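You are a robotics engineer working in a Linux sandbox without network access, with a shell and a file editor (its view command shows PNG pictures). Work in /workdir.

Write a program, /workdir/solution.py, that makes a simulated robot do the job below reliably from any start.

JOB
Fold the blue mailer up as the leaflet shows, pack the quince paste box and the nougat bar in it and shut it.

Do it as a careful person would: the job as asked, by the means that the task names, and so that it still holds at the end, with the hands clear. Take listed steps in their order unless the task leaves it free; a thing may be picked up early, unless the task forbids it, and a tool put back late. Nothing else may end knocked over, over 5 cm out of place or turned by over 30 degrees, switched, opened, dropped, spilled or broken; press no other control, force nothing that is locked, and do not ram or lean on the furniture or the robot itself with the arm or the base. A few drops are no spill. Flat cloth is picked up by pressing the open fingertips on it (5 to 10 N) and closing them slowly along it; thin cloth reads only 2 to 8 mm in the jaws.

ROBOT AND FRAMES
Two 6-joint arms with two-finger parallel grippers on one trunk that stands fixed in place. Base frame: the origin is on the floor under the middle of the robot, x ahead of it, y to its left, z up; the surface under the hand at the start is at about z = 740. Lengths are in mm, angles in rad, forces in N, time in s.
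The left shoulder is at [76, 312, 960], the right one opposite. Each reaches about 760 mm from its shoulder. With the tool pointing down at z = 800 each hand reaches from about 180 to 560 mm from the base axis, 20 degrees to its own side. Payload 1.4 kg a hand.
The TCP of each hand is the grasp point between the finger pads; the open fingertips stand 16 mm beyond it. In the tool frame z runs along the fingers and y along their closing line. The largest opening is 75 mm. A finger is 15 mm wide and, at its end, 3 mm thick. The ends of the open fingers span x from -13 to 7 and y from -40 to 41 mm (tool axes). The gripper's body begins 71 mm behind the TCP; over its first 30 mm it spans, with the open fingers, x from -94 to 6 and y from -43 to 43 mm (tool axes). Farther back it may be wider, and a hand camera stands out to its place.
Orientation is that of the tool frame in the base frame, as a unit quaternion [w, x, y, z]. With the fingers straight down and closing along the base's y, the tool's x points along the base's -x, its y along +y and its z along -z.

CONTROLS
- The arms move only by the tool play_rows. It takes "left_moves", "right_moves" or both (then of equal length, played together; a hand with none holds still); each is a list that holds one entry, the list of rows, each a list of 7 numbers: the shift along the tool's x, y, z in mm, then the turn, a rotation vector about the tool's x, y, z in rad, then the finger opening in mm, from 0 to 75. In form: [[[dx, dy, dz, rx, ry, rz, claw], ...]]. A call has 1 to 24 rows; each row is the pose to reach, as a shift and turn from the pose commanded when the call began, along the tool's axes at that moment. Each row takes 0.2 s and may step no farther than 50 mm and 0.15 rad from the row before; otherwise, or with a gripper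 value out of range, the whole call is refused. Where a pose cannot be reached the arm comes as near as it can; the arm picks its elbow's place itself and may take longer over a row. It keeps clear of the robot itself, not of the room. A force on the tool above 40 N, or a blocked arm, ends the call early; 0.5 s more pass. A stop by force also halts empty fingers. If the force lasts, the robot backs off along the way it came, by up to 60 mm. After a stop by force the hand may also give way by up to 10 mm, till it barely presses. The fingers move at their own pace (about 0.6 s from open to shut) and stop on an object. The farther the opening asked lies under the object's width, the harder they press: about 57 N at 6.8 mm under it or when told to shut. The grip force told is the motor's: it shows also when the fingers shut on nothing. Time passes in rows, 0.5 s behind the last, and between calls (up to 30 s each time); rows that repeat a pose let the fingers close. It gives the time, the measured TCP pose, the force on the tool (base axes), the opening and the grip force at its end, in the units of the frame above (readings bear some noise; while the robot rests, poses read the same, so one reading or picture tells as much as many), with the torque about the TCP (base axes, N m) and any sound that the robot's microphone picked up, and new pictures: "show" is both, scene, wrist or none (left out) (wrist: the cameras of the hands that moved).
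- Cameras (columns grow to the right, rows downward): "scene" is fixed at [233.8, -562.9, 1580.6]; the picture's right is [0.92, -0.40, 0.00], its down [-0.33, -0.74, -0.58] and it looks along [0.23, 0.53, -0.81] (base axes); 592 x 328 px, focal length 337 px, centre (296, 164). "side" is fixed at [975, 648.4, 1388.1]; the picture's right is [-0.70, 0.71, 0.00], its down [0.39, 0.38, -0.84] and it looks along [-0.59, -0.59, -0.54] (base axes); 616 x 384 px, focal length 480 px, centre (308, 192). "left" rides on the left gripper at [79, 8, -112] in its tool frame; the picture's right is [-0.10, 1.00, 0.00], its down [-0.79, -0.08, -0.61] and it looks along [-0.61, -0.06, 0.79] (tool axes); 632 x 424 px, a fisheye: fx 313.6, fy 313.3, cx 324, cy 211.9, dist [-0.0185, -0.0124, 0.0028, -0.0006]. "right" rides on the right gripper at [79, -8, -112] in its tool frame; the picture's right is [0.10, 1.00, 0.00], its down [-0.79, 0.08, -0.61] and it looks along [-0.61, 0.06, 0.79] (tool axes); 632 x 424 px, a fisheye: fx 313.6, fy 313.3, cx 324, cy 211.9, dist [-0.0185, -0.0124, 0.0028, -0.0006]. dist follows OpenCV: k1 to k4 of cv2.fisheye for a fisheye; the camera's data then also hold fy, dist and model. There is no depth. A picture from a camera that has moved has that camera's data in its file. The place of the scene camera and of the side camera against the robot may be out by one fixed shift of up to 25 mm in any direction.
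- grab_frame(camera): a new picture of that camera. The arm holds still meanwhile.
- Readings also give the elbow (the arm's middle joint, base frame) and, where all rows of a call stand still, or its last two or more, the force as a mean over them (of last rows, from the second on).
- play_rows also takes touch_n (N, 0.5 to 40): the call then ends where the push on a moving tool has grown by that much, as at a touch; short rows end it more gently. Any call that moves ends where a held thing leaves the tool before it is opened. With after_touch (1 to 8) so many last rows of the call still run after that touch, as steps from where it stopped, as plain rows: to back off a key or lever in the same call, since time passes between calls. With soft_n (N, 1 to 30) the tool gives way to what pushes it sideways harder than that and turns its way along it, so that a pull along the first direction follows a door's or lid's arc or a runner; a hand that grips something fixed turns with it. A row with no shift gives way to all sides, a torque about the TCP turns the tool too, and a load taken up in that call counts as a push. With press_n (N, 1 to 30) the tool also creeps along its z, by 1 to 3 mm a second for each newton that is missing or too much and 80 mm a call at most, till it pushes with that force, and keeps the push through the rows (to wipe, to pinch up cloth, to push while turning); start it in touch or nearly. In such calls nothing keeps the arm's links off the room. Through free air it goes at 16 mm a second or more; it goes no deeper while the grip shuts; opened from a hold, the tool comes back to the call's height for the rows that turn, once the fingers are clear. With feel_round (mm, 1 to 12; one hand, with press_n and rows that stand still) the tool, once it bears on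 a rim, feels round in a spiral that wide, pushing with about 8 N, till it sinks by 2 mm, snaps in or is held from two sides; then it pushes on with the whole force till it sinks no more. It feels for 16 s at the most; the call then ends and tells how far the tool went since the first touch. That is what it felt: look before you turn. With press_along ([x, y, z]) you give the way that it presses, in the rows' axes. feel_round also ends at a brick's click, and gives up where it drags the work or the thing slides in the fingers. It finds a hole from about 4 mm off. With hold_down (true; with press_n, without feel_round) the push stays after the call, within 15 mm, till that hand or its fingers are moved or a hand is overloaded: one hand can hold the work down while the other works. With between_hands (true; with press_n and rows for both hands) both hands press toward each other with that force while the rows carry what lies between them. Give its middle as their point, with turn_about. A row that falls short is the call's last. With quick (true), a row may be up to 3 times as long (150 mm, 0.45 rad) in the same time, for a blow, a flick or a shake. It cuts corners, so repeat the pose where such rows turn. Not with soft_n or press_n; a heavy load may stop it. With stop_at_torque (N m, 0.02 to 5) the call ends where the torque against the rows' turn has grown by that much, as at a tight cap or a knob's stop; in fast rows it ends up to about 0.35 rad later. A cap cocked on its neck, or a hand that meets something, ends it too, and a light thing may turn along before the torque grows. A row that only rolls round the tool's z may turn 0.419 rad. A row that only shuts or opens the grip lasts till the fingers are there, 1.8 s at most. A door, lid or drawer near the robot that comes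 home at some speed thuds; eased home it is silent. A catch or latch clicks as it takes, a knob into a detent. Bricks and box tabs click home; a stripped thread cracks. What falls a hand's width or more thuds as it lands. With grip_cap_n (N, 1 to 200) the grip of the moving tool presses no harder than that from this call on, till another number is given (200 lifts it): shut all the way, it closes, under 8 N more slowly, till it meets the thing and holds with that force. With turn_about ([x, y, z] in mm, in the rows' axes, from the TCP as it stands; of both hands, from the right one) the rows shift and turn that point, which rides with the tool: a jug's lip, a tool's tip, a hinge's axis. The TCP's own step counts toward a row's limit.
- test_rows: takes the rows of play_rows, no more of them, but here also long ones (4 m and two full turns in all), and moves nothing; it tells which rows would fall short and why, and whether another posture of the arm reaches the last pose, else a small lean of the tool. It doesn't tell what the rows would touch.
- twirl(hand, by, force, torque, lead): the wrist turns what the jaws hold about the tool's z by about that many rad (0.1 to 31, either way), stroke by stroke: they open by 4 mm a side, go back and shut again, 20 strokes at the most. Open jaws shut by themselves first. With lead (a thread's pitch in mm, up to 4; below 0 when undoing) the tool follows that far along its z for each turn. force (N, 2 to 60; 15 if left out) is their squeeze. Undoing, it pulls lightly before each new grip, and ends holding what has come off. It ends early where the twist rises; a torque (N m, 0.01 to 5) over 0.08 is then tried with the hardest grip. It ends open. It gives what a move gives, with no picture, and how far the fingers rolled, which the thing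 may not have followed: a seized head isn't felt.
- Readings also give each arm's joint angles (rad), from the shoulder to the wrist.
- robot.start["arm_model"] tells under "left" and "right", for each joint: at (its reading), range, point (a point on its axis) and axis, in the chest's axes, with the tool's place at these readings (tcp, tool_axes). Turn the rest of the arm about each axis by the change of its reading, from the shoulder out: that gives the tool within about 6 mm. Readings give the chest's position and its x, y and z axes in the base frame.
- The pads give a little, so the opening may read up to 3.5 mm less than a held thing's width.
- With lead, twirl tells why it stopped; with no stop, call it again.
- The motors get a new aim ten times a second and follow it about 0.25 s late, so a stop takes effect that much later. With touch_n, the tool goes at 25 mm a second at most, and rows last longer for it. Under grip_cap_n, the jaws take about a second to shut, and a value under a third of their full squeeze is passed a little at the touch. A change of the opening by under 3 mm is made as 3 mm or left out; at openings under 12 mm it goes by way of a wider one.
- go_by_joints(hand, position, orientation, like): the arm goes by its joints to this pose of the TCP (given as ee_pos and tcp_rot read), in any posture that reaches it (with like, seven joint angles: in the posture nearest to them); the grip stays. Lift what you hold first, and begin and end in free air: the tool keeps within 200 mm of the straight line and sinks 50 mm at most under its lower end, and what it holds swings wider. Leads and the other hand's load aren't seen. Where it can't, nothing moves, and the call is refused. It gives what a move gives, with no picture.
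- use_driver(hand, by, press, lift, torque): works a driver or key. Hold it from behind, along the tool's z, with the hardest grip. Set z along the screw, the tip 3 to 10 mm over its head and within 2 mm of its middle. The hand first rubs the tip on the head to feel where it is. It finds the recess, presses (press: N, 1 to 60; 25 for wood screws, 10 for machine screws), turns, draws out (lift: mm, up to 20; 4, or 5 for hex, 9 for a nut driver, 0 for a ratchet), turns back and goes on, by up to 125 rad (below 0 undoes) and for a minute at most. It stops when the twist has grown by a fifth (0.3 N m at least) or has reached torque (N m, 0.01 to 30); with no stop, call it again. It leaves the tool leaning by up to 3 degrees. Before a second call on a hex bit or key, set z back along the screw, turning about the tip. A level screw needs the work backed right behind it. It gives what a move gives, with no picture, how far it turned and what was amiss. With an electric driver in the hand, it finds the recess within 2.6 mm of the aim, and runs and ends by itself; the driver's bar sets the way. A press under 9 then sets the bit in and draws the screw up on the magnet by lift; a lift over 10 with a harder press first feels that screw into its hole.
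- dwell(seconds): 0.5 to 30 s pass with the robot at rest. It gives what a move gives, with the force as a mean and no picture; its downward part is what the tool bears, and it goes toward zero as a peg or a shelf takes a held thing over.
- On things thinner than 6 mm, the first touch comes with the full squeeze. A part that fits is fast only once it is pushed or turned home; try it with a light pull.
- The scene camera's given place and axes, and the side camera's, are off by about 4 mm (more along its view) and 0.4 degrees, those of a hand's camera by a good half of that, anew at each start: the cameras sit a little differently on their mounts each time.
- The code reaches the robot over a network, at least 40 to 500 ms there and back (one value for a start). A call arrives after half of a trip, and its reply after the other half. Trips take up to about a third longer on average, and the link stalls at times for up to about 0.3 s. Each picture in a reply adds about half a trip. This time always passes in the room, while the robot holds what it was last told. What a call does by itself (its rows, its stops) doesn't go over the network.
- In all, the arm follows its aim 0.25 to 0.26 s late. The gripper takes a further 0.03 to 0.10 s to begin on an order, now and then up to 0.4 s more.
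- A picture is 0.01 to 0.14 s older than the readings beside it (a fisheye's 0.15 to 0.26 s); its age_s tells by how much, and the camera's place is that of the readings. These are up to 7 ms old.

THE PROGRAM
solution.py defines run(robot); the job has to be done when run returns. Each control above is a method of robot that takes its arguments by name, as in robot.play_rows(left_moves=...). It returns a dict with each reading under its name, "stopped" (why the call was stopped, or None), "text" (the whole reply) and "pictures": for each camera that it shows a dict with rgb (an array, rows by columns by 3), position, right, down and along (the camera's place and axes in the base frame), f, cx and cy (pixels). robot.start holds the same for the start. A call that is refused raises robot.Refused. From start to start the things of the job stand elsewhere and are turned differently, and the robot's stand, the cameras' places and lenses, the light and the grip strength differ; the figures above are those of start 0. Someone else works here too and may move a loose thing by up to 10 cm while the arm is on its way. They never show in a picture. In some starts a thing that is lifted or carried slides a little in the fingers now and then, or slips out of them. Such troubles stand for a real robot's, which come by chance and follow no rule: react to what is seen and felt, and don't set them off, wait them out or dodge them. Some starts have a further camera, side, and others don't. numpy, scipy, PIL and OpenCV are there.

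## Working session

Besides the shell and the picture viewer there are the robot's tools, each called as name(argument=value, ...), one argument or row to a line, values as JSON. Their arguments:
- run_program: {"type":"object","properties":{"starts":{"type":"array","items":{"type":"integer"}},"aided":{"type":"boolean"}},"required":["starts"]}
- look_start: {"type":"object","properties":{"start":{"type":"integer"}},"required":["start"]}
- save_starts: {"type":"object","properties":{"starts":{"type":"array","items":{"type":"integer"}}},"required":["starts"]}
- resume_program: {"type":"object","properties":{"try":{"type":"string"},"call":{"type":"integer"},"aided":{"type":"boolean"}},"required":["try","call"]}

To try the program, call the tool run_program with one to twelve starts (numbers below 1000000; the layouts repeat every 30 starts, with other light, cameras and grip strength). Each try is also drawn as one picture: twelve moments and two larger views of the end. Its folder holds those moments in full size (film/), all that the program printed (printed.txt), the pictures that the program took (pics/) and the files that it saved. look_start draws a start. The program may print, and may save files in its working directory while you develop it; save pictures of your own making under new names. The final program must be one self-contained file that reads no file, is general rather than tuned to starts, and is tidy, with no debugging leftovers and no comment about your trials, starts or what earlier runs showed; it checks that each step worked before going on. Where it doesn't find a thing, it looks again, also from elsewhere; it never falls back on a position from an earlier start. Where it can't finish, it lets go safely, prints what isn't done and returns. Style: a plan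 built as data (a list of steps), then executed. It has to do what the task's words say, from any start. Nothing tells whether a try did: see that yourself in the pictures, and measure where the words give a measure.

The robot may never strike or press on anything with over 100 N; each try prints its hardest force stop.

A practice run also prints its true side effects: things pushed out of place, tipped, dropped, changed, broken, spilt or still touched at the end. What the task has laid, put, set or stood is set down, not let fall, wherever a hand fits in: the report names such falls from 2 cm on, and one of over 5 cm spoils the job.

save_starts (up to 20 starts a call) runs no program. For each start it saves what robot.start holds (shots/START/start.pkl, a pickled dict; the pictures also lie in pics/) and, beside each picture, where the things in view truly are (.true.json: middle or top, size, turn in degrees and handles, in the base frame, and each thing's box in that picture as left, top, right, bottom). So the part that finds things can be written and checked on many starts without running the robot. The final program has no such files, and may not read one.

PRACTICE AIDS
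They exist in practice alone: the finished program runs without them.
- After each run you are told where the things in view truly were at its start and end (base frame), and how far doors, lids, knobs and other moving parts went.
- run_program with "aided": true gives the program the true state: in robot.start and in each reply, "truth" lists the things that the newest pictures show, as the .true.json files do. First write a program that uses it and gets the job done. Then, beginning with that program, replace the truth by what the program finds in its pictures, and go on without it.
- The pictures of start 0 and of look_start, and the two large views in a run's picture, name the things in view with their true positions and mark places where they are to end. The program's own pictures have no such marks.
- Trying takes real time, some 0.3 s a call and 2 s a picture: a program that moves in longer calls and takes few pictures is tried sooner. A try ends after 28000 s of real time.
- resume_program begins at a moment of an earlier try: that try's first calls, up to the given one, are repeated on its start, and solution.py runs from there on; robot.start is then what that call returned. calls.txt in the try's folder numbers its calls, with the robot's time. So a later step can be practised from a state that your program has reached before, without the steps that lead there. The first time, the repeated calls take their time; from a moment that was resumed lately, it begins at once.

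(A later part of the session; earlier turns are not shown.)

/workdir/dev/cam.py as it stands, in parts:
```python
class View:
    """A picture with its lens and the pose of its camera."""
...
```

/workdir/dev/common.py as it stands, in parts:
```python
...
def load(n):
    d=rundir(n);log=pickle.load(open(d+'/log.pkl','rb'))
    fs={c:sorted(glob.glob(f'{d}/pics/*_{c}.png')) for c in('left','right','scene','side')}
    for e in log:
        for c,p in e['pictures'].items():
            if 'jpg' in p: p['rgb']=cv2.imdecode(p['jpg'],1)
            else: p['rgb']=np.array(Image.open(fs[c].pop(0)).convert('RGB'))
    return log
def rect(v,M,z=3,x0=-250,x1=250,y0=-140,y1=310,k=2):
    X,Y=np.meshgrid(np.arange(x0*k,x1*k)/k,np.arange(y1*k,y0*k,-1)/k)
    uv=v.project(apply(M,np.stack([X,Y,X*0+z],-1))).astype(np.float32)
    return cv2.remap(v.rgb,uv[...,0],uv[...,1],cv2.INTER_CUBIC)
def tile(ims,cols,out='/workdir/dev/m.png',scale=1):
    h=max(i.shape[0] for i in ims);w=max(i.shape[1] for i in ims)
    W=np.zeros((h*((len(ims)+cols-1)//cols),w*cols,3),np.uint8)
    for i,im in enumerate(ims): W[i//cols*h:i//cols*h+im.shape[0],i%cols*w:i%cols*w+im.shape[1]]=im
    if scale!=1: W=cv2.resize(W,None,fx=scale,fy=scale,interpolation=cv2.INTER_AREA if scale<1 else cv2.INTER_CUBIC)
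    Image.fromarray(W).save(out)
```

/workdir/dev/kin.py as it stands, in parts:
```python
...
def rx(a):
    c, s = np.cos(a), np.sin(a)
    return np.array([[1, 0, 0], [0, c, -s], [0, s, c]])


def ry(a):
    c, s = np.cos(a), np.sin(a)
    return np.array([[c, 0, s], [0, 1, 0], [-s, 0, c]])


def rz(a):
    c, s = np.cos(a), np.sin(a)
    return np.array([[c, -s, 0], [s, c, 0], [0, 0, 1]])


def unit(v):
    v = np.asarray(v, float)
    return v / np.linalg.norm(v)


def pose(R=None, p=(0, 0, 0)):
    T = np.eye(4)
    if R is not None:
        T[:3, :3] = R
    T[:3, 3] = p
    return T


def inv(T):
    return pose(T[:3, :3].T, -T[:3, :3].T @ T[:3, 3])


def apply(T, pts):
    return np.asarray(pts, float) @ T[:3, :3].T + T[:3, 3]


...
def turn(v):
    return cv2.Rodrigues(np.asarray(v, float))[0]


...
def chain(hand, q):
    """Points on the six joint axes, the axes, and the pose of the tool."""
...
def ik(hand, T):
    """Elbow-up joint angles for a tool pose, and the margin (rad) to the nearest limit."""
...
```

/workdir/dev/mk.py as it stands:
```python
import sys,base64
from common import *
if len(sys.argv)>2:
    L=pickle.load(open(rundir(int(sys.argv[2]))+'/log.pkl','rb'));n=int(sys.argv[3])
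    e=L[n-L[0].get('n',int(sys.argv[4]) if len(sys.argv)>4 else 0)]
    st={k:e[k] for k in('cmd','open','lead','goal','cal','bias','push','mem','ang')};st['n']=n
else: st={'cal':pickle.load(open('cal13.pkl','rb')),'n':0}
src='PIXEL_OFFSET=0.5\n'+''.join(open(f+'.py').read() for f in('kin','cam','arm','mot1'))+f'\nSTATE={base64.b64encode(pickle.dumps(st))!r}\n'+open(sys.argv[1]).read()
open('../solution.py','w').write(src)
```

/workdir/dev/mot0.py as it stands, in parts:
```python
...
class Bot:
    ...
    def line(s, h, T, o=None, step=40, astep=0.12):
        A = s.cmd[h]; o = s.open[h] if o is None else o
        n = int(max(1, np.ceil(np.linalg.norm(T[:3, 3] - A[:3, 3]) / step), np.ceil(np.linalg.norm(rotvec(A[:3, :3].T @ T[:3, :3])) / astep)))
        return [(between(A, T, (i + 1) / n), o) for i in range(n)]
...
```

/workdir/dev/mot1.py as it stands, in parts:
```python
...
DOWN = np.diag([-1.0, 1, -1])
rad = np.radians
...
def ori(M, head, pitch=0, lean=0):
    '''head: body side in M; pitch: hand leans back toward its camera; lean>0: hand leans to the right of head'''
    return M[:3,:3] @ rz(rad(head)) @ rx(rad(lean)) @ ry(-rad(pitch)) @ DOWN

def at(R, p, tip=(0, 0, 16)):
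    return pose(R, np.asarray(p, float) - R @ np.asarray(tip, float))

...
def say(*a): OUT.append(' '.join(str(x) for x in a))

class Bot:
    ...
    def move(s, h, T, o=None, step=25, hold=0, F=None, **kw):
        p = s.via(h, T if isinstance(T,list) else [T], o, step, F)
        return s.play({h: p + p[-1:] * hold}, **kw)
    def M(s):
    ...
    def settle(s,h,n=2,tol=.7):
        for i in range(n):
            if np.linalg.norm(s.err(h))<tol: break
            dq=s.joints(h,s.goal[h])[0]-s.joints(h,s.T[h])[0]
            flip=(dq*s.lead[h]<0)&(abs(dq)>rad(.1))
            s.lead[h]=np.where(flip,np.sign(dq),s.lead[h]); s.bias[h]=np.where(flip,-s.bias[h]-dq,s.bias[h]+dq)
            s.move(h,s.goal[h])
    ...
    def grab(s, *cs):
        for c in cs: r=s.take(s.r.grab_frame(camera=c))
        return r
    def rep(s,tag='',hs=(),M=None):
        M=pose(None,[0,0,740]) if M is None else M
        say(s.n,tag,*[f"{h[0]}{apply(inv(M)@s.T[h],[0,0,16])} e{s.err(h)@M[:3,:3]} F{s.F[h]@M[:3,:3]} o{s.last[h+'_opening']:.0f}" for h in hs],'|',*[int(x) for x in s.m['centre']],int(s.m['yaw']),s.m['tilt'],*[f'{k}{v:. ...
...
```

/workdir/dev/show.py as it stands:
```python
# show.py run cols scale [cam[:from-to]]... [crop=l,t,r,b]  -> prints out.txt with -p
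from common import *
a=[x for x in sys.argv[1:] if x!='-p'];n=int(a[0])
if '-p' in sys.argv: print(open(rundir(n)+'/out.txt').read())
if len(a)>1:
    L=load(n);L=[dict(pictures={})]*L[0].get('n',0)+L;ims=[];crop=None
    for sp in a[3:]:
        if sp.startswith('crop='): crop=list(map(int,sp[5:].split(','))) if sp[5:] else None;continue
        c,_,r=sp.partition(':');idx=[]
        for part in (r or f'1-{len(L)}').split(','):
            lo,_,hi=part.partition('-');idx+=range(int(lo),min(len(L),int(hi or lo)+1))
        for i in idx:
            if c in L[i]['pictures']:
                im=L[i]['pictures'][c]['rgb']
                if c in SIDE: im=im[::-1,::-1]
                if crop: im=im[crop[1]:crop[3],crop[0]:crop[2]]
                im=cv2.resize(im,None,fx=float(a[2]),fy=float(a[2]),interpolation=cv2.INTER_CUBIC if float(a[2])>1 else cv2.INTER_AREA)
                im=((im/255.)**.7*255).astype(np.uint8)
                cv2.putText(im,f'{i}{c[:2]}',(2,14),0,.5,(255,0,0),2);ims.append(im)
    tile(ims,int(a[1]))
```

```bash
cd /workdir/dev && python3 show.py -1 5 0.6 right -p
```

```text
14 hold l[-58.6 -27.4   1.9] e[-4.3 -7.4 -5.2] F[-4.1 -0.  25.5] o0 | 436 -14 741 -87 0
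0 0 0 [130.5  -0.2   3.8] [0. 0. 0.] [-0.1  1.4  9.7]
0 0 2 [130.   -0.4   3.9] [0. 0. 0.] [ 1.9  1.1 10.8]
0 0 3 [129.6  -0.1   4. ] [0. 0. 0.] [ 2.4 -0.2 10.4]
0 0 4 [128.9  -0.7   3.8] [0. 0. 0.] [ 3.1  1.4 10.2]
0 0 5 [128.6  -0.5   3.8] [-0.1  0.  -0. ] [ 4.9  1.1 10.6]
0 0 6 [128.5  -0.7   3.9] [-0.1  0.  -0. ] [ 5.7  0.9 10.5]
0 0 7 [128.2  -0.3   4.3] [-0.1  0.  -0. ] [ 6.   1.3 10.6]
31  | 436 -14 741 -87 0
35 0 0 [130.9  -4.2   3.5] [0. 0. 0.] [-0.4  2.1  5. ]
35 0 2 [131.2  -4.4   3.5] [0. 0. 0.] [0.9 1.2 4.5]
35 0 3 [130.   -4.4   3.9] [0. 0. 0.] [1.4 1.5 4.6]
35 0 4 [129.6  -4.6   4. ] [0. 0. 0.] [2.5 1.8 4.5]
35 0 5 [123.  -10.1   4.1] [-0.1 -0.   0. ] [0.2 0.8 0.3]
35 0 6 [117.3 -11.9   5.2] [-0.   0.2  0.4] [0.1 0.2 0.3]
35 0 7 [113.6 -12.6   6.5] [-0.1 -0.3 -0.4] [0.1 0.8 0.5]
48  | 436 -14 741 -87 0
0 35 0 [130.4  -1.4   2.3] [-0. -0.  0.] [0.9 1.5 9.6]
0 35 2 [130.1  -1.6   2.3] [-0. -0.  0.] [1.6 0.1 8.1]
0 35 3 [129.6  -1.6   2.6] [0. 0. 0.] [ 2.1 -0.   7.6]
0 35 4 [129.1  -1.7   3.1] [-0. -0.  0.] [3.4 0.2 7.5]
0 35 5 [128.9  -1.9   2.9] [0. 0. 0.] [ 4.1 -0.4  8. ]
0 35 6 [128.9  -1.7   3.2] [-0.1  0.   0. ] [4.6 0.8 7.9]
0 35 7 [125.8  -1.5   3.5] [-0.5 -0.4 -0.2] [ 3.4 -0.1  5.8]
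65  | 436 -14 741 -87 0
[  78.8 -130.8    1.1]
68 down [  78.8 -121.2    1.3] [-1.4  1.  -1.3] | 436 -14 741 -87 0
69 a0 [  76.2 -111.9    3.3] [ 0.4 -6.   0.7] | 441 -12 741 -85 0
70 a5 [ 61.9 -76.2  16.9] [ 0.3  0.5 -0.6] | 441 -12 741 -84 0
71 a10 [ 62.3 -73.4  23.5] [ 0.3 -0.4 -1.1] | 441 -12 741 -84 0
72 a15 [ 61.3 -72.1  27.9] [-0.4 -0.7 -1.8] | 441 -12 741 -84 0
73 a20 [ 61.  -71.2  32.9] [-0.6  0.1  0.4] | 441 -12 741 -84 0
74 a30 [ 64.4 -67.2  40.7] [0.  0.4 0.4] | 441 -12 741 -84 0
75 a40 [ 63.4 -62.8  48.1] [ 0.7 -0.4 -1.3] | 441 -12 741 -84 0
76 a50 [ 65.5 -61.3  52.7] [ 1.2 -1.9 -0.5] | 441 -12 741 -84 0
```

```bash
cd /workdir
cd dev && cat > e11.py <<'E'
def exp(b):
    b.grab('scene');M=b.M();h='right';I=pose()
    P=lambda *p:apply(M,p);V=lambda *p:M[:3,:3]@p
    TIP=(7,0,15.5)
    def pry(name,head,p,out,width,pitch=30,cap=10,N=15,top=36,steps=False):
        nonlocal M
        b.grab('scene');M=b.M();say('PRY',name,pitch,cap,N,steps)
        s=np.sign(np.cross([np.cos(rad(head)),np.sin(rad(head)),0],out)[2])*-1   # +1: edge on the right of head
        R=ori(M,head,pitch,s*1.8);o=min(75,width+14);mid=np.array(p,float)+np.array(out)*(width/2-2)
        b.move(h,[dict(T=at(R,P(*mid)+[0,0,50],TIP),o=o),at(R,P(*mid)+[0,0,15],TIP),dict(T=at(R,P(*mid)+[0,0,7],TIP),step=3)],hold=2,grip_cap_n=200);b.settle(h)
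        b.move(h,[dict(T=at(R,P(*mid)+[0,0,1.5],TIP),step=2),dict(F=(0,0,-N),n=4)],hold=1)
        b.move(h,dict(F=(0,0,-N),o=0),F=(0,0,-N),hold=6,grip_cap_n=cap,show='wrist');b.rep('shut',[h],M)
        w=b.last[h+'_opening'];C=(7,s*w/2,15.5);c=apply(b.T[h],C)
        for a in range(4,top+1,4):
            kw=dict(grip_cap_n=200,o=w-(1 if a<14 else 4)) if steps else {}
            b.move(h,at(ori(M,head,pitch,-s*a),c,C),F=(0,0,-N),step=4,show='wrist',**kw)
            say(b.n,a,'ang',b.ang[name],'grip',b.last[h+"_finger_force"],'o',b.last[h+'_opening'],'pivot',apply(inv(M)@b.T[h],(7,s*b.last[h+'_opening']/2,15.5)),b.F[h]@M[:3,:3])
            if b.ang[name]<a/3: break
        b.move(h,[dict(T=b.goal[h],F=(0,0,0),o=75,n=4),at(R,P(*mid)+[0,0,60],TIP)],grip_cap_n=200,show='both');b.rep('done')
        return b.ang[name]>3
    for kw in[dict(cap=10),dict(cap=14,N=20),dict(cap=6,steps=True),dict(cap=10,pitch=0,top=24)]:
        if pry('F',180,(40,-59,0),(0,-1,0),62.5,**kw): break
    for kw in[dict(cap=6,steps=True),dict(cap=10),dict(cap=10,pitch=0,top=24)]:
        if pry('rT',90,(161.3,0,0),(1,0,0),67.3,**kw): break
E
python3 mk.py e11.py 17 12
```

```text
(no output)
```

resume_program(
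  try="017_start13",
  call=12,
  aided=true,
)

```text
start 13: the program ran to its end; ended at 150 s after 64 calls; force stops 0; side effects: none; picture: runs/019_start13/film.png
truly, at the start (base frame, mm): blue mailer middle [440.0, -37.0, 741.0], turned -93.0 degrees; quince paste box middle [431.0, 290.0, 749.0], turned 40.0 degrees; blue mailer inside top [444.0, -37.0, 743.0], turned -93.0 degrees; nougat bar middle [467.0, -312.0, 748.0], turned 39.0 degrees; blue mailer left front ear middle [357.0, 89.0, 741.0], turned to -0.0 degrees (shut 90.0, open 0.0); blue mailer left wall top middle [449.0, 128.0, 741.0], turned to 0.0 degrees (shut 90.0, open 0.0); blue mailer left outer wall middle [447.0, 93.0, 741.0], turned to -0.0 degrees (shut 90.0, open 0.0); blue mailer left inner wall middle [451.0, 162.0, 741.0], turned to 0.0 degrees (shut 90.0, open 0.0); blue mailer front wall middle [350.0, -32.0, 741.0], turned to 0.0 degrees (shut 90.0, open 0.0); blue mailer left back ear middle [535.0, 79.0, 741.0], turned to 0.0 degrees (shut 90.0, open 0.0); blue mailer right front ear middle [344.0, -153.0, 741.0], turned to -0.0 degrees (shut 90.0, open 0.0); blue mailer back wall middle [530.0, -42.0, 741.0], turned to -0.0 degrees (shut 90.0, open 0.0); blue mailer right outer wall middle [433.0, -167.0, 741.0], turned to -0.0 degrees (shut 90.0, open 0.0); blue mailer left lid wing middle [626.0, 63.0, 741.0], turned to 0.0 degrees (shut 90.0, open 0.0); blue mailer right inner wall middle [429.0, -236.0, 741.0], turned to 0.0 degrees (shut 90.0, open 0.0); blue mailer right wall top middle [431.0, -201.0, 741.0], turned to 0.0 degrees (shut 90.0, open 0.0)
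truly, at the end (base frame, mm): blue mailer middle [435.0, -12.0, 742.0], turned -88.0 degrees; quince paste box middle [431.0, 290.0, 749.0], turned 40.0 degrees; blue mailer inside top [439.0, -12.0, 743.0], turned -88.0 degrees; nougat bar middle [467.0, -312.0, 748.0], turned 39.0 degrees; blue mailer right inner wall middle [443.0, -211.0, 745.0], turned to 5.4 degrees (shut 90.0, open 0.0); blue mailer right wall top middle [442.0, -177.0, 742.0], turned to 0.3 degrees (shut 90.0, open 0.0); blue mailer right outer wall middle [441.0, -142.0, 742.0], turned to -0.0 degrees (shut 90.0, open 0.0); blue mailer right front ear middle [352.0, -137.0, 749.0], turned to 0.0 degrees (shut 90.0, open 0.0); blue mailer right back ear middle [529.0, -129.0, 742.0], turned to 0.1 degrees (shut 90.0, open 0.0); blue mailer left inner wall middle [427.0, 187.0, 742.0], turned to 0.0 degrees (shut 90.0, open 0.0); blue mailer left wall top middle [428.0, 153.0, 742.0], turned to 0.1 degrees (shut 90.0, open 0.0); blue mailer left outer wall middle [430.0, 118.0, 742.0], turned to 0.0 degrees (shut 90.0, open 0.0); blue mailer left front ear middle [342.0, 106.0, 749.0], turned to 0.0 degrees (shut 90.0, open 0.0); blue mailer right lid wing middle [620.0, -115.0, 742.0], turned to 0.0 degrees (shut 90.0, open 0.0); blue mailer left back ear middle [519.0, 113.0, 742.0], turned to 0.0 degrees (shut 90.0, open 0.0); blue mailer front wall middle [346.0, -16.0, 749.0], turned to 13.9 degrees (shut 90.0, open 0.0)
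truly, parts that move: blue mailer left front ear turns from 90 (shut) to 0 (open) degrees: -0 at the start, -0 to -0 on the way, 0 at the end; blue mailer left wall top turns from 90 (shut) to 0 (open) degrees: 0 at the start, 0 to 0.1 on the way, 0.1 at the end; blue mailer left outer wall turns from 90 (shut) to 0 (open) degrees: -0 at the start, -0 to -0 on the way, 0 at the end; blue mailer left inner wall turns from 90 (shut) to 0 (open) degrees: 0 at the start, 0 to 0 on the way, 0 at the end; blue mailer front wall turns from 90 (shut) to 0 (open) degrees: 0 at the start, 0 to 39.7 on the way, 13.9 at the end; blue mailer left back ear turns from 90 (shut) to 0 (open) degrees: 0 at the start, 0 to 0 on the way, 0 at the end; blue mailer right front ear turns from 90 (shut) to 0 (open) degrees: -0 at the start, -0 to -0 on the way, 0 at the end; blue mailer back wall turns from 90 (shut) to 0 (open) degrees: -0 at the start, -0 to -0 on the way, 0 at the end
```

```bash
cd /workdir/dev && python3 show.py -1 5 0.6 right -p
```

```text
PRY F 30 10 15 False
19 shut r[ 34.6 -88.1   4.2] e[ 0.9  0.2 -0.3] F[ 2.6 -1.8 19.9] o68 | 435 -14 741 -87 0
20 4 ang 5.9 grip 9.6 o 68.4 pivot [ 40.9 -53.3   2.2] [ 0.9 -5.5 18.7]
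21 8 ang 10.3 grip 8.2 o 68.0 pivot [ 40.5 -53.    2.5] [ 1.3 -5.6 17.8]
22 12 ang 14.6 grip 7.8 o 68.0 pivot [ 40.6 -53.    2.3] [ 1.  -4.4 17.9]
23 16 ang 1.6 grip 0.1 o 65.9 pivot [ 40.4 -52.5   2.8] [ 0.3 -3.9 18.1]
24 done | 435 -14 742 -87 0 F1.6
PRY F 30 14 20 False
30 shut r[ 36.2 -87.4   3.2] e[ 2.6  0.9 -1.3] F[ 2.6 -3.4 26. ] o71 | 434 -14 741 -87 0 F1.5
31 4 ang 7.9 grip 9.3 o 70.6 pivot [ 42.4 -50.7   2. ] [ 0.7 -6.4 24.6]
32 8 ang 12.9 grip 15.4 o 70.2 pivot [ 42.  -50.7   2. ] [ 0.5 -6.  24.7]
33 12 ang 16.9 grip 13.5 o 69.8 pivot [ 41.5 -50.9   1.9] [ 0.9 -6.9 24.6]
34 16 ang 21.7 grip 11.1 o 69.5 pivot [ 41.4 -50.3   2.4] [ 0.1 -6.5 23. ]
35 20 ang 26.0 grip 10.2 o 69.1 pivot [ 41.2 -49.8   2.3] [ 0.9 -6.6 24.3]
36 24 ang 30.7 grip 9.5 o 67.7 pivot [ 40.6 -50.8   2.2] [ 0.6 -5.1 23.4]
37 28 ang 34.1 grip 8.7 o 64.4 pivot [ 39.7 -53.4   2.5] [ 0.  -6.4 22.7]
38 32 ang 36.2 grip 9.0 o 59.8 pivot [ 39.2 -58.5   2.6] [-0.1 -5.  21.7]
39 36 ang 39.7 grip 10.2 o 59.4 pivot [ 39.  -57.9   2.3] [ 1.1 -5.8 22.2]
40 done | 435 -15 742 -87 0 F14
PRY rT 30 6 15 True
47 shut r[195.2   1.9   4.2] e[ 2.2 -4.5 -0.4] F[ 0.7 -3.2 21.6] o73 | 436 -16 742 -87 0 F14
48 4 ang 0.2 grip 0.0 o 71.6 pivot [158.7  -5.5   2.6] [ 1.9  0.7 10.8]
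49 done | 436 -15 742 -87 0 F14
PRY rT 30 10 15 False
55 shut r[193.3   7.6   4.3] e[ 0.2  1.3 -0.3] F[ 1.5 -2.5 18.9] o73 | 436 -16 742 -87 0 F14 rT0.3
56 4 ang 2.7 grip 6.5 o 73.1 pivot [156.    1.6   2.4] [ 4.2 -1.8 17.7]
57 8 ang 4.9 grip 10.7 o 70.9 pivot [158.2   2.4   3. ] [ 3.3 -2.7 19.6]
58 12 ang 7.0 grip 9.6 o 70.6 pivot [157.7   1.9   2.8] [ 3.4 -2.6 18.9]
59 16 ang 9.3 grip 8.5 o 70.6 pivot [157.3   2.3   3.1] [ 2.3 -4.4 21. ]
60 20 ang 11.8 grip 6.6 o 69.8 pivot [157.4   2.4   3.1] [ 3.  -3.8 18.6]
61 24 ang 13.6 grip 7.3 o 67.3 pivot [159.7   2.7   3.2] [ 2.  -3.9 19. ]
62 28 ang 8.3 grip 13.1 o 62.6 pivot [161.8   2.5   3.4] [ 2.5 -1.2 18. ]
63 done | 436 -12 742 -87 0 F14 rI5.0 rT0.4
PRY rT 0 10 15 False
69 shut r[193.9   2.7   1.4] e[ 0.9 -4.3  0.4] F[ 0.8 -2.3 20.2] o71 | 436 -13 742 -87 0 F14 rI5.0 rT0.3
70 4 ang 1.5 grip 6.9 o 70.9 pivot [157.4  -4.5   3.9] [ 2.1 -0.9 14. ]
71 8 ang 3.3 grip 9.0 o 68.8 pivot [158.5  -4.4   3.8] [ 2.   0.7 17.9]
72 12 ang 5.2 grip 8.4 o 68.4 pivot [158.4  -4.7   3.5] [ 2.4 -1.4 17.1]
73 16 ang 7.3 grip 6.8 o 68.0 pivot [158.7  -4.5   3.8] [ 1.8 -2.5 17.7]
74 20 ang 9.1 grip 7.2 o 65.2 pivot [160.3  -4.2   3.9] [ 1.6 -2.3 17.5]
75 24 ang 10.9 grip 6.1 o 65.2 pivot [159.6  -4.2   4. ] [ 2.4 -1.3 17. ]
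76 done | 435 -12 742 -88 0 F14 rI5 rT0.3
```

```bash
cd /workdir
cd dev && python3 - <<'E'
from common import *
for s in (13,0,5):
    st=pickle.load(open(f'../shots/{s}/start.pkl','rb'))
    ims=[]
    for c in('scene','side'):
        v=View(st['pictures'][c])
        ims.append(rect(v,pose(None,[0,0,0]),z=893,x0=-150,x1=300,y0=-500,y1=500,k=.6))
    if s==13: A=ims
    else: A+=ims
for im in A:
    for x in(0,100,200): cv2.line(im,(int((x+150)*.6),0),(int((x+150)*.6),20),(255,0,0),1)
    cv2.line(im,(int((130+150)*.6),280),(int((130+150)*.6),320),(0,255,0),1)
    for y in(-300,300): cv2.circle(im,(int(210*.6),int((500-y)*.6)),3,(255,0,0),1)
tile(A,6)
E
```

```text
(no output)
```

View /workdir/dev/m.png

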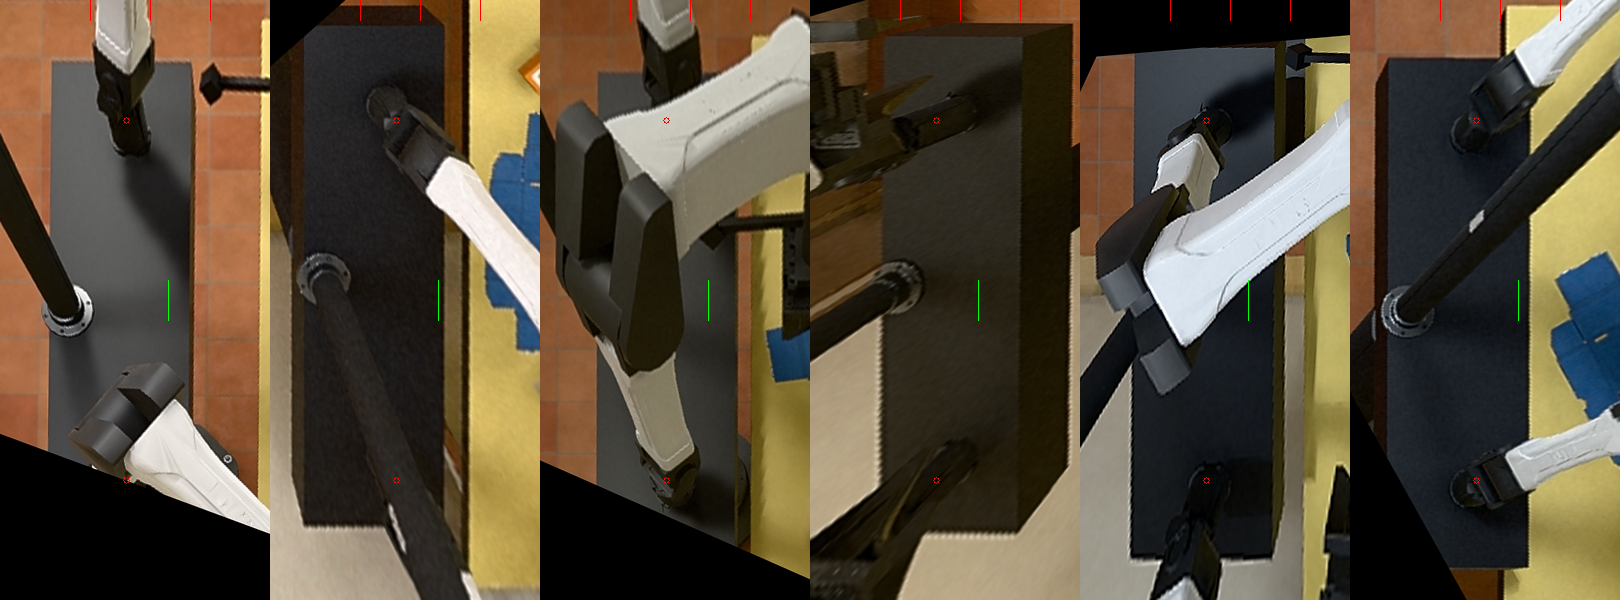

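```bash
cd /workdir/dev && cat > card.py <<'E'


def mirrored(half):
    return half + [(-x, y) for x, y in reversed(half)]


# Each panel: its parent, a point of its crease, the way it points when flat, and its outline when flat.
PANELS = {
    'base': (None, (0, 0), (0, 1), mirrored([(98.3, -59), (98.3, 59)])),
    'F': ('base', (0, -59), (0, -1), mirrored([(0.1, -110.3), (7.9, -113.6), (11.2, -121.5), (95, -121.5), (95, -59)])),
    'B': ('base', (0, 59), (0, 1), mirrored([(95, 59), (95, 122)])),
    'L': ('B', (0, 122), (0, 1), mirrored([(87, 122), (87, 236.4)])),
    'T': ('L', (0, 236.4), (0, 1), mirrored([(81.3, 236.4), (81.3, 273), (78.6, 283), (71, 290.4), (61, 293)])),
}
for _side, _sign in (('r', 1), ('l', -1)):
    for _name, _parent, _x, _outline in (
            ('fe', 'F', 95, [(95, -119.7), (124, -117.7), (148.2, -104), (148.2, -66), (146, -62.5), (95, -62)]),
            ('be', 'B', 95, [(95, 62), (146, 62.5), (148.2, 66), (148.2, 104), (124, 117.7), (95, 119.7)]),
            ('O', 'base', 98.3, [(98.3, -60.4), (161.3, -60.4), (161.3, 60.4), (98.3, 60.4)]),
            ('T', _side + 'O', 161.3, [(161.3, -56.1), (168.2, -55.8), (168.2, 55.8), (161.3, 56.1)]),
            ('I', _side + 'T', 168.2, [(168.2, -55.8), (228.6, -53.5), (228.6, 53.5), (168.2, 55.8)]),
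            ('W', 'L', 87, [(87, 123.5), (100, 128.3), (110, 134.8), (119, 143.6), (128, 154.5), (139.8, 173.7), (139.8, 212), (87, 229)])):
        PANELS[_side + _name] = (_parent, (_sign * _x, 0), (_sign, 0), [(_sign * x, y) for x, y in _outline][::_sign])


def panel_poses(folds):
    """For each panel the motion that takes it from the flat blank to its place, for folds in degrees."""
    poses = {}
    for name, (parent, point, way, _) in PANELS.items():
        R = turn(np.array([way[1], -way[0], 0.0]) * np.radians(folds.get(name, 0.0)))
        pivot = np.array([*point, 1.5])
        poses[name] = poses.get(parent, np.eye(4)) @ pose(R, pivot - R @ pivot)
    return poses
E
cat > geo.py <<'E'
from common import *
exec(open('/workdir/dev/card.py').read())
from scipy.spatial import cKDTree, ConvexHull
rad=np.radians;DOWN=np.diag([-1.0,1,-1])
def ori(M,head,pitch=0,lean=0): return M[:3,:3]@rz(rad(head))@rx(rad(lean))@ry(-rad(pitch))@DOWN
def at(R,p,tip=(0,0,16)): return pose(R,np.asarray(p,float)-R@np.asarray(tip,float))
MC=pose(rz(-np.pi/2),[420,0,740]);I4=pose()
def box(x0,x1,y0,y1,z0,z1): return np.array([[x,y,z] for x in(x0,x1) for y in(y0,y1) for z in(z0,z1)],float)
def cyl(a,b,r,n=10):
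    a=np.array(a,float);b=np.array(b,float);d=unit(b-a);u=unit(np.cross(d,[.3,.5,.8]));v=np.cross(d,u)
    return np.array([p+r*(np.cos(t)*u+np.sin(t)*v) for p in(a,b) for t in np.arange(n)*2*np.pi/n])
SEC=[(15.5,-4,3),(0,-22,6),(-20,-45,12),(-37,-70,17),(-48,-95,20),(-71,-95,20)]
def hand_parts(h,o):
    P=[]
    for s in(1,-1):
        for (z0,x0,t0),(z1,x1,t1) in zip(SEC,SEC[1:]):
            P.append((('f+' if s>0 else 'f-')+('tip' if z0>10 else ''),np.array([[x,s*(o/2+y),z] for z,xa,t in((z0,x0,t0),(z1,x1,t1)) for x in(xa,7) for y in(0,t)],float)))
    P+=[('body',box(-94,6,-43,43,-101,-71)),('motor',cyl([-44,0,-101],[-44,0,-200],33)),('cam',box(62,100,-25,25,-140,-98)),('stalk',cyl([-20,0,-130],[79,0,-130],8))]
    return P
def surf(V,step=4):
    H=ConvexHull(V,qhull_options='QJ');out=[]
    for t in H.simplices:
        a,b,c=V[t];n=int(max(np.linalg.norm(a-b),np.linalg.norm(a-c),np.linalg.norm(b-c))/step)+1
        i,j=np.meshgrid(np.arange(n+1),np.arange(n+1));k=i+j<=n
        out.append(a+np.outer(i[k]/n,b-a)+np.outer(j[k]/n,c-a))
    p=np.vstack(out);return p[np.unique(np.round(p/step*1.5),axis=0,return_index=True)[1]]
_c={}
def hand_pts(o):
    o=round(o)
    if o not in _c:
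        d={}
        for n,V in hand_parts('right',o): d.setdefault(n,[]).append(np.vstack([V,surf(V,2.5 if n[0]=='f' else 5)]))
        _c[o]={n:np.vstack(v) for n,v in d.items()}
    return _c[o]
def arm_parts(h,T):
    q,mg=ik(h,T);P,A,_=chain(h,q)
    return q,mg,[('upper',cyl(P[1],P[2],38)),('elbow',cyl(P[2]-A[2]*50,P[2]+A[2]*50,45)),('fore',cyl(P[2]+unit(np.cross(P[3]-P[2],A[2]))*45,P[3],33)),('w3',cyl(P[3]-A[3]*45,P[3]+A[3]*45,33)),('w4',cyl(P[4]-A[4]*75,P[4]+A[4]*30,31))]
def poly_dist(p,poly):
    poly=np.array(poly,float);a=poly;b=np.roll(poly,-1,0);d=b-a
    w=p[:,None,:2]-a;t=np.clip((w*d).sum(-1)/(d*d).sum(-1),0,1);e=np.linalg.norm(w-t[...,None]*d,axis=-1).min(1)
    ins=(((a[:,1]>p[:,1:2])!=(b[:,1]>p[:,1:2]))&(p[:,:1]<a[:,0]+d[:,0]*(p[:,1:2]-a[:,1])/np.where(d[:,1]==0,1e-9,d[:,1]))).sum(1)%2==1
    return np.where(ins,-e,e)
def check(hands,folds,M=MC,lim=6,tag=''):
    """hands: {h:(T in base frame,o)}"""
    PP=panel_poses(folds);s=tag;allp={}
    for h,(T,o) in hands.items():
        q,mg,ap=arm_parts(h,T);pts={n:apply(T,p) for n,p in hand_pts(o).items()};pts.update({n:surf(V,12) for n,V in ap})
        s+=f' {h[0].upper()} q{np.degrees(q).round().astype(int).tolist()} m{np.degrees(mg):.0f}'
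        for n,p in pts.items():
            if p[:,2].min()-740<lim*(1 if n[0]=='f' and n!='fore' else 3): s+=f' {n}/table:{p[:,2].min()-740:.0f}'
            if n!='upper':
                d=np.linalg.norm(np.maximum(0,np.maximum([-80,-400,800]-p,p-[160,400,860])),axis=1).min()
                if d<25: s+=f' {n}/PLATFORM:{d:.0f}'
            for k,(_,_,_,poly) in PANELS.items():
                l=apply(inv(M@PP[k]),p);near=abs(l[:,2]-1.5)<lim+1.5
                if near.any():
                    e=poly_dist(l[near],poly);d=np.hypot(np.maximum(e,0),np.maximum(abs(l[near,2]-1.5)-1.5,0))
                    if d.min()<lim: s+=f' {n}/{k}:'+(f'{d.min():.0f}' if d.min()>0 else f'X{-e[d==0].min():.0f}')
        d=cKDTree(np.vstack([pts['fore'],pts['w3'],pts['upper']])).query(pts['cam'])[0].min()
        if d<20: s+=f' cam/ARM:{d:.0f}'
        allp[h]=np.vstack([p[::3] for p in pts.values()])
    if len(allp)==2: s+=f' || {cKDTree(allp["left"]).query(allp["right"])[0].min():.0f}'
    print(s)
def draw(hands,folds,M=MC,views=((-90,0),(0,0),(-60,35)),size=330,span=520):
    PP=panel_poses(folds);tris=[]
    for k,(_,_,_,poly) in PANELS.items():
        V=apply(PP[k],[(x,y,1.5) for x,y in poly]);c=V.mean(0)
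        tris+=[(np.array([c,a,b]),(70,130,220) if k[-1] not in'eW' else (70,190,220)) for a,b in zip(V,np.roll(V,-1,0))]
    for h,(T,o) in hands.items():
        for n,V in [(n,apply(T,V)) for n,V in hand_parts(h,o)]+arm_parts(h,T)[2]:
            V=apply(inv(M),V);tris+=[(V[t],(200,90,80) if h=='right' else (90,180,90)) for t in ConvexHull(V,qhull_options='QJ').simplices]
    ims=[]
    for az,el in views:
        e=rz(rad(az))@ry(-rad(el));im=np.full((size,size,3),255,np.uint8);zb=np.full((size,size),-1e9)
        for t,col in tris:
            n=np.cross(t[1]-t[0],t[2]-t[0]);ln=np.linalg.norm(n)
            if ln<1e-6: continue
            p=(t-[0,0,110])@e;u=np.c_[p[:,1],-p[:,2]]*size/span+size/2
            A=np.c_[u,np.ones(3)];m=np.zeros((size,size),np.uint8);cv2.fillConvexPoly(m,np.round(u*16).astype(np.int32),1,shift=4);yy,xx=np.nonzero(m)
            z=np.clip(np.c_[xx,yy,xx*0+1]@np.linalg.lstsq(A,p[:,0],rcond=1e-4)[0],p[:,0].min(),p[:,0].max());k=z>zb[yy,xx]
            zb[yy[k],xx[k]]=z[k];im[yy[k],xx[k]]=np.array(col)*(.5+.5*abs(n@unit([.3,-.5,.8]))/ln)
        ims.append(im)
    return ims
E
sed -i "s/for f in('kin','cam','arm','mot1')/for f in('kin','cam','arm','card','mot1')/" mk.py
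cat > g1.py <<'E'
from geo import *
TIP=(7,0,15.5)
M=MC;P=lambda *p:apply(M,p)
hold=(at(ori(M,0,45),P(-45,0,3),TIP),0)
def on(k,f,x,y,z=0): return apply(M@panel_poses(f)[k],[x,y,z])
ims=[]
for a,pitch,lean in[(13,0,35),(13,30,40),(13,45,45),(13,45,55),(50,30,38),(90,30,15),(140,30,0)]:
    R=ori(M,180,pitch,-lean);o=40
    T=at(R,on('F',{'F':a},50,-121.5),(0,o/2,2)) if a<52 else at(R,on('F',{'F':a},50,-109),(7,o/2,15.5))
    H={'right':(T,o),'left':hold};check(H,{'F':a},tag=f'F{a} {pitch} {lean}')
    if a in(13,140) and pitch==30: ims+=draw(H,{'F':a})
for cx in(420,380):
  M=pose(rz(-np.pi/2),[cx,0,740])
  for pitch in(30,40):
    for a in(0,36):
        check({'right':(at(ori(M,90,pitch,-a),P(80,190,3),(7,30,15.5)),60)},{'rW':a},M,tag=f'{cx} wing pry {pitch} {a}',lim=1)
    check({'right':(at(ori(M,90,pitch,55),P(130,190,4),(7,-37.5,15.5)),75)},{'rW':14},M,tag=f'{cx} under {pitch}',lim=1)
tile(ims,6)
E
python3 g1.py
```

```text
F13 0 35 R q[62, 34, 125, 3, 120, -34] m50 f+tip/table:1 f+tip/F:1 f+/F:1 L q[-24, 41, 109, 7, 130, 57] m48 f+tip/table:3 f+tip/base:X53 f-tip/table:3 f-tip/base:X53 cam/table:17 || 63
F13 30 40 R q[54, 28, 154, -50, 99, -51] m21 f+tip/table:1 f+tip/F:0 f+/F:0 w4/PLATFORM:17 L q[-24, 41, 109, 7, 130, 57] m48 f+tip/table:3 f+tip/base:X53 f-tip/table:3 f-tip/base:X53 cam/table:17 || 94
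F13 45 45 R q[48, 40, 162, -82, 84, -58] m6 f+tip/table:2 f+tip/F:0 f+/F:0 motor/PLATFORM:12 cam/table:11 w3/PLATFORM:20 w4/PLATFORM:9 L q[-24, 41, 109, 7, 130, 57] m48 f+tip/table:3 f+tip/base:X53 f-tip/table:3 f-tip/base:X53 cam/table:17 || 105
F13 45 55 R q[52, 52, 162, -100, 91, -63] m-13 f+tip/table:3 f+tip/F:0 f+/F:0 body/PLATFORM:12 motor/PLATFORM:0 cam/table:10 fore/PLATFORM:11 w3/PLATFORM:0 w4/PLATFORM:0 L q[-24, 41, 109, 7, 130, 57] m48 f+tip/table:3 f+tip/base:X53 f-tip/table:3 f-tip/base:X53 cam/table:17 || 107
F50 30 38 R q[50, 18, 150, -35, 95, -53] m25 f+tip/F:0 f+/F:0 L q[-24, 41, 109, 7, 130, 57] m48 f+tip/table:3 f+tip/base:X53 f-tip/table:3 f-tip/base:X53 cam/table:17 || 71
F90 30 15 R q[37, 21, 125, 4, 75, -53] m50 f+tip/F:X12 f+/F:4 L q[-24, 41, 109, 7, 130, 57] m48 f+tip/table:3 f+tip/base:X53 f-tip/table:3 f-tip/base:X53 cam/table:17 || 37
F140 30 0 R q[30, 38, 100, 27, 64, -57] m61 f+tip/F:0 L q[-24, 41, 109, 7, 130, 57] m48 f+tip/table:3 f+tip/base:X53 f-tip/table:3 f-tip/base:X53 f-/F:X6 cam/table:17 || 21
420 wing pry 30 0 R q[21, 66, 55, 31, 100, 18] m35 f+tip/L:X10 f-tip/rW:0
420 wing pry 30 36 R q[31, 88, 14, 65, 134, 16] m-22 f+tip/L:X11
420 under 30 R q[5, 62, 81, -10, 48, 40] m46
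420 wing pry 40 0 R q[22, 58, 75, 9, 104, 17] m56 f+tip/L:X10 f-tip/rW:0
420 wing pry 40 36 R q[32, 78, 38, 39, 136, 7] m18 f+tip/L:X11
420 under 40 R q[6, 58, 94, -30, 56, 47] m54
380 wing pry 30 0 R q[22, 57, 74, 21, 101, 20] m54 f+tip/L:X10 f-tip/rW:0
380 wing pry 30 36 R q[33, 88, 14, 67, 134, 19] m-7 f+tip/L:X11
380 under 30 R q[5, 55, 95, -19, 49, 40] m47
380 wing pry 40 0 R q[24, 51, 90, 2, 105, 19] m67 f+tip/L:X10 f-tip/rW:0
380 wing pry 40 36 R q[34, 66, 60, 29, 137, 10] m41 f+tip/L:X11
380 under 40 R q[7, 53, 107, -38, 57, 47] m50
```

View /workdir/dev/m.png

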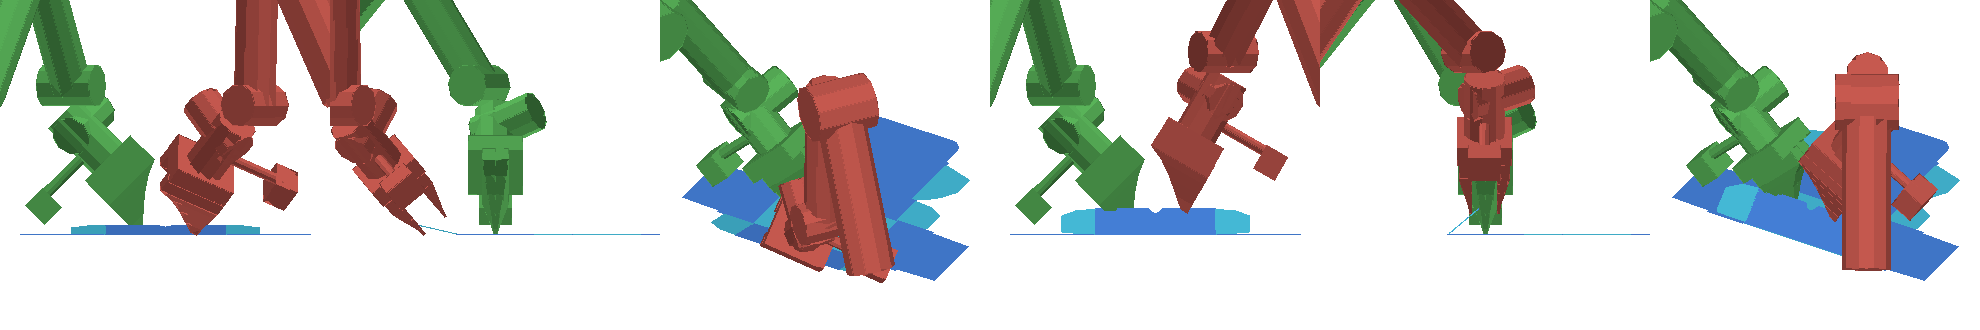

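```bash
cd /workdir/dev && cat > g2.py <<'E'
from geo import *
TIP=(7,0,15.5)
M=MC;P=lambda *p:apply(M,p)
def on(k,f,x,y,z=0): return apply(M@panel_poses(f)[k],[x,y,z])
ims=[]
hold=(at(ori(M,90,33,-58),P(-80,-12,3.5),(7,3,15.5)),0)
for a,phi,w,x,o in[(0,-40,22,118,8),(10,-35,22,112,8),(30,-15,20,105,8),(60,20,15,105,8),(90,45,10,105,8),(115,45,5,105,8),(140,45,0,105,8)]:
    f={'F':80,'B':a,'rW':w,'lI':12,'rI':12}
    W=M@panel_poses(f)['rW']
    T=at(ori(W,90,-phi,90),apply(W,[x,200,1.5]),(1,0,15.5))
    H={'right':(T,o),'left':hold} if a>=115 or a==0 else {'right':(T,o)};check(H,f,tag=f'B{a}',lim=10 if a>=115 else 4)
    if a in(0,140): ims+=draw(H,f)
check({'right':(at(ori(M,90,40,66),P(118,200,3),(7,-20,15.5)),40)},{'rW':14})
tile(ims,6)
E
python3 g2.py
```

```text
B0 R q[3, 69, 90, -46, 48, 60] m41 f+tip/rW:2 f+/rW:2 f-tip/rW:2 f-/rW:2 body/table:-3 cam/table:-1 cam/rO:X11 cam/rT:1 cam/rI:4 L q[-13, 49, 141, -67, 125, -51] m21 f+tip/table:4 f+tip/base:0 f+/lfe:3 f-tip/base:3 body/table:8 body/lfe:2 cam/table:8 || 217
B10 R q[3, 68, 91, -52, 44, 56] m36 f+tip/rW:2 f+/rW:2 f-tip/rW:2 f-/rW:2 body/table:12 cam/table:0 cam/rO:X6 cam/rT:X1 cam/rI:1
B30 R q[2, 64, 85, -39, 27, 37] m25 f+tip/rW:2 f+/rW:2 f-tip/rW:2 f-/rW:2
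B60 R q[5, 56, 61, 46, 26, -40] m24 f+tip/rW:2 f+/rW:2 f-tip/rW:2 f-/rW:2
B90 R q[14, 28, 94, 35, 50, -58] m48 f+tip/rW:2 f+/rW:2 f-tip/rW:2 f-/rW:2
B115 R q[19, 7, 135, -5, 57, -63] m40 f+tip/rW:2 f+/rW:2 f-tip/rW:2 f-/rW:2 L q[-13, 49, 141, -67, 125, -51] m21 f+tip/table:4 f+tip/base:0 f+tip/lO:7 f+/table:8 f+/base:5 f+/lfe:3 f+/lO:6 f-tip/table:6 f-tip/base:3 f-/base:10 f-/lfe:6 body/table:8 body/lfe:2 body/lO:6 body/lT:6 body/lI:7 cam/table:8 || 215
B140 R q[28, 14, 165, -60, 68, -71] m10 f+tip/rW:2 f+/rW:2 f-tip/rW:2 f-/rW:2 L q[-13, 49, 141, -67, 125, -51] m21 f+tip/table:4 f+tip/base:0 f+tip/lO:7 f+/table:8 f+/base:5 f+/lfe:3 f+/lbe:2 f+/lO:6 f-tip/table:6 f-tip/base:3 f-/base:10 f-/lfe:6 f-/lbe:1 f-/lW:1 body/table:8 body/lfe:2 body/lO:6 body/lT:6 body/lI:7 body/lW:X14 cam/table:8 || 201
 R q[4, 67, 89, -42, 49, 58] m46 f-tip/table:0 f-tip/rW:1 f-/table:2 f-/rW:1 body/table:9 cam/table:9
```

View /workdir/dev/m.png

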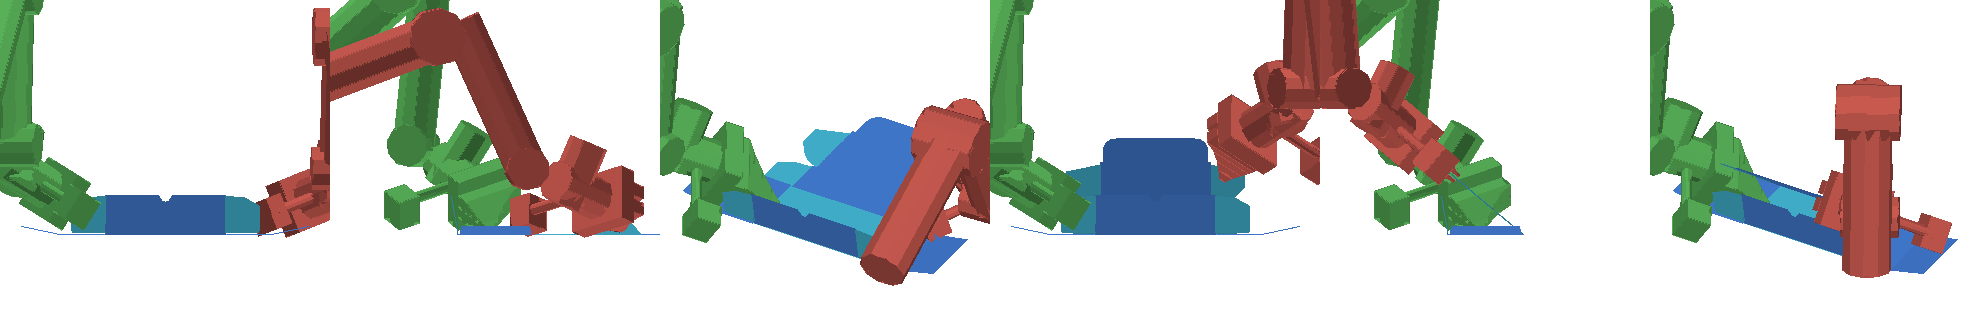

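```bash
cd /workdir/dev && cat > g2.py <<'E'
from geo import *
TIP=(7,0,15.5)
M=MC;P=lambda *p:apply(M,p)
def on(k,f,x,y,z=0): return apply(M@panel_poses(f)[k],[x,y,z])
ims=[]
f={'F':14,'B':140,'L':6,'lI':12,'rI':12}
for head,p,l,x,y in[(0,35,50,-40,-30),(0,25,50,-40,-30),(-20,25,50,-40,-30),(-30,20,55,-40,-30),(-30,25,50,-60,-30),(-40,10,55,-60,-30),(-45,20,55,-60,-30),(-45,25,50,-70,-30)]:
    check({'left':(at(ori(M,head,p,l),P(x,y,3.5),(7,-3,15.5)),0)},f,lim=25,tag=f'{head} {p} {l} {x}')
for phi,w in[(-30,35),(-20,35),(-15,30),(-20,40)]:
    f={'rW':w,'rI':12};W=M@panel_poses(f)['rW']
    check({'right':(at(ori(W,90,-phi,90),apply(W,[118,200,1.5]),(1,0,15.5)),8)},f,lim=10,tag=f'{phi} {w}')
E
python3 g2.py | sed -E 's/ f[+-](tip)?\/(table|base|F|rW):[-X0-9]+//g'
```

```text
0 35 50 -40 L q[-45, 44, 147, -69, 88, 63] m19 f+/L:19 f+/T:17 f+/lW:23 f-/lfe:23 body/table:19 body/F:3 body/L:X19 body/T:X27 body/lfe:6 body/lW:X11 motor/table:58 motor/L:15 motor/T:3 motor/lW:21 cam/table:12 cam/lfe:15 cam/lT:24 cam/lI:19 cam/lW:22 stalk/table:48 w3/PLATFORM:15 w4/T:4
0 25 50 -40 L q[-50, 41, 142, -56, 75, 59] m32 f+/L:19 f+/T:18 f+/lW:24 body/table:24 body/F:6 body/L:X22 body/T:X28 body/lfe:19 body/lW:1 motor/table:61 motor/L:18 motor/T:2 cam/table:28 cam/lfe:20 cam/lW:17 stalk/table:63 w3/PLATFORM:23 w4/T:3
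-20 25 50 -40 L q[-41, 41, 147, -62, 98, 76] m26 f+/L:14 f+/T:21 f+/lW:14 f-/lfe:23 body/table:24 body/F:11 body/L:X21 body/T:X27 body/lfe:10 body/lW:X9 motor/table:61 motor/L:7 motor/T:X4 motor/lW:12 cam/table:28 cam/lI:20 cam/lW:7 stalk/table:63 stalk/lW:17 w4/T:6
-30 20 55 -40 L q[-40, 45, 149, -71, 102, 84] m17 f+/L:17 f+/lW:17 f-/lfe:19 f-/lO:25 body/table:18 body/F:6 body/L:X17 body/T:X5 body/lfe:6 body/lW:X11 motor/table:51 motor/L:15 motor/T:10 motor/lW:19 cam/table:28 cam/lI:21 cam/lW:7 stalk/table:62 stalk/lW:19 w3/PLATFORM:16 w4/table:72 w4/T:11
-30 25 50 -60 L q[-33, 39, 150, -60, 113, 88] m25 f+/L:16 f+/T:20 f+/lW:9 f-/lfe:18 f-/lO:17 body/table:24 body/F:21 body/L:X10 body/T:X19 body/lfe:13 body/lW:X26 motor/table:61 motor/L:17 motor/T:12 motor/lW:10 cam/table:28 cam/lI:16 stalk/table:63 stalk/lW:23
-40 10 55 -60 L q[-38, 44, 152, -71, 102, 91] m17 f+/L:21 f+/lW:16 f-/lfe:16 f-/lO:17 body/table:20 body/F:10 body/L:1 body/T:5 body/lfe:6 body/lW:X15 motor/table:51 motor/L:22 motor/T:18 motor/lW:25 cam/table:40 cam/lW:22 stalk/table:73 w3/PLATFORM:16 w4/table:72 w4/T:23
-45 20 55 -60 L q[-28, 43, 149, -62, 124, 102] m16 f+/L:20 f+/lO:25 f+/lW:8 f-/lfe:17 f-/lO:14 body/table:18 body/F:24 body/L:2 body/T:6 body/lfe:10 body/lO:19 body/lW:X26 motor/table:51 motor/lW:10 cam/table:28 cam/lI:18 stalk/table:62 w4/table:71
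-45 25 50 -70 L q[-23, 37, 146, -43, 130, 108] m10 f+tip/lO:21 f+/L:20 f+/T:24 f+/lO:20 f+/lW:0 f-tip/lfe:25 f-tip/lO:16 f-/lfe:19 f-/lO:12 f-/lW:18 body/table:24 body/L:3 body/T:2 body/lfe:19 body/lO:21 body/lT:23 body/lW:X23 motor/table:61 motor/lW:3 cam/table:28 cam/lI:16 stalk/table:63
-30 35 R q[5, 65, 78, -11, 48, 40] m46 body/table:26 cam/table:27
-20 35 R q[4, 73, 58, 14, 42, 31] m38 body/table:30
-15 30 R q[2, 81, 42, 25, 34, 28] m23 body/table:21
-20 40 R q[5, 71, 56, 19, 47, 28] m37
```

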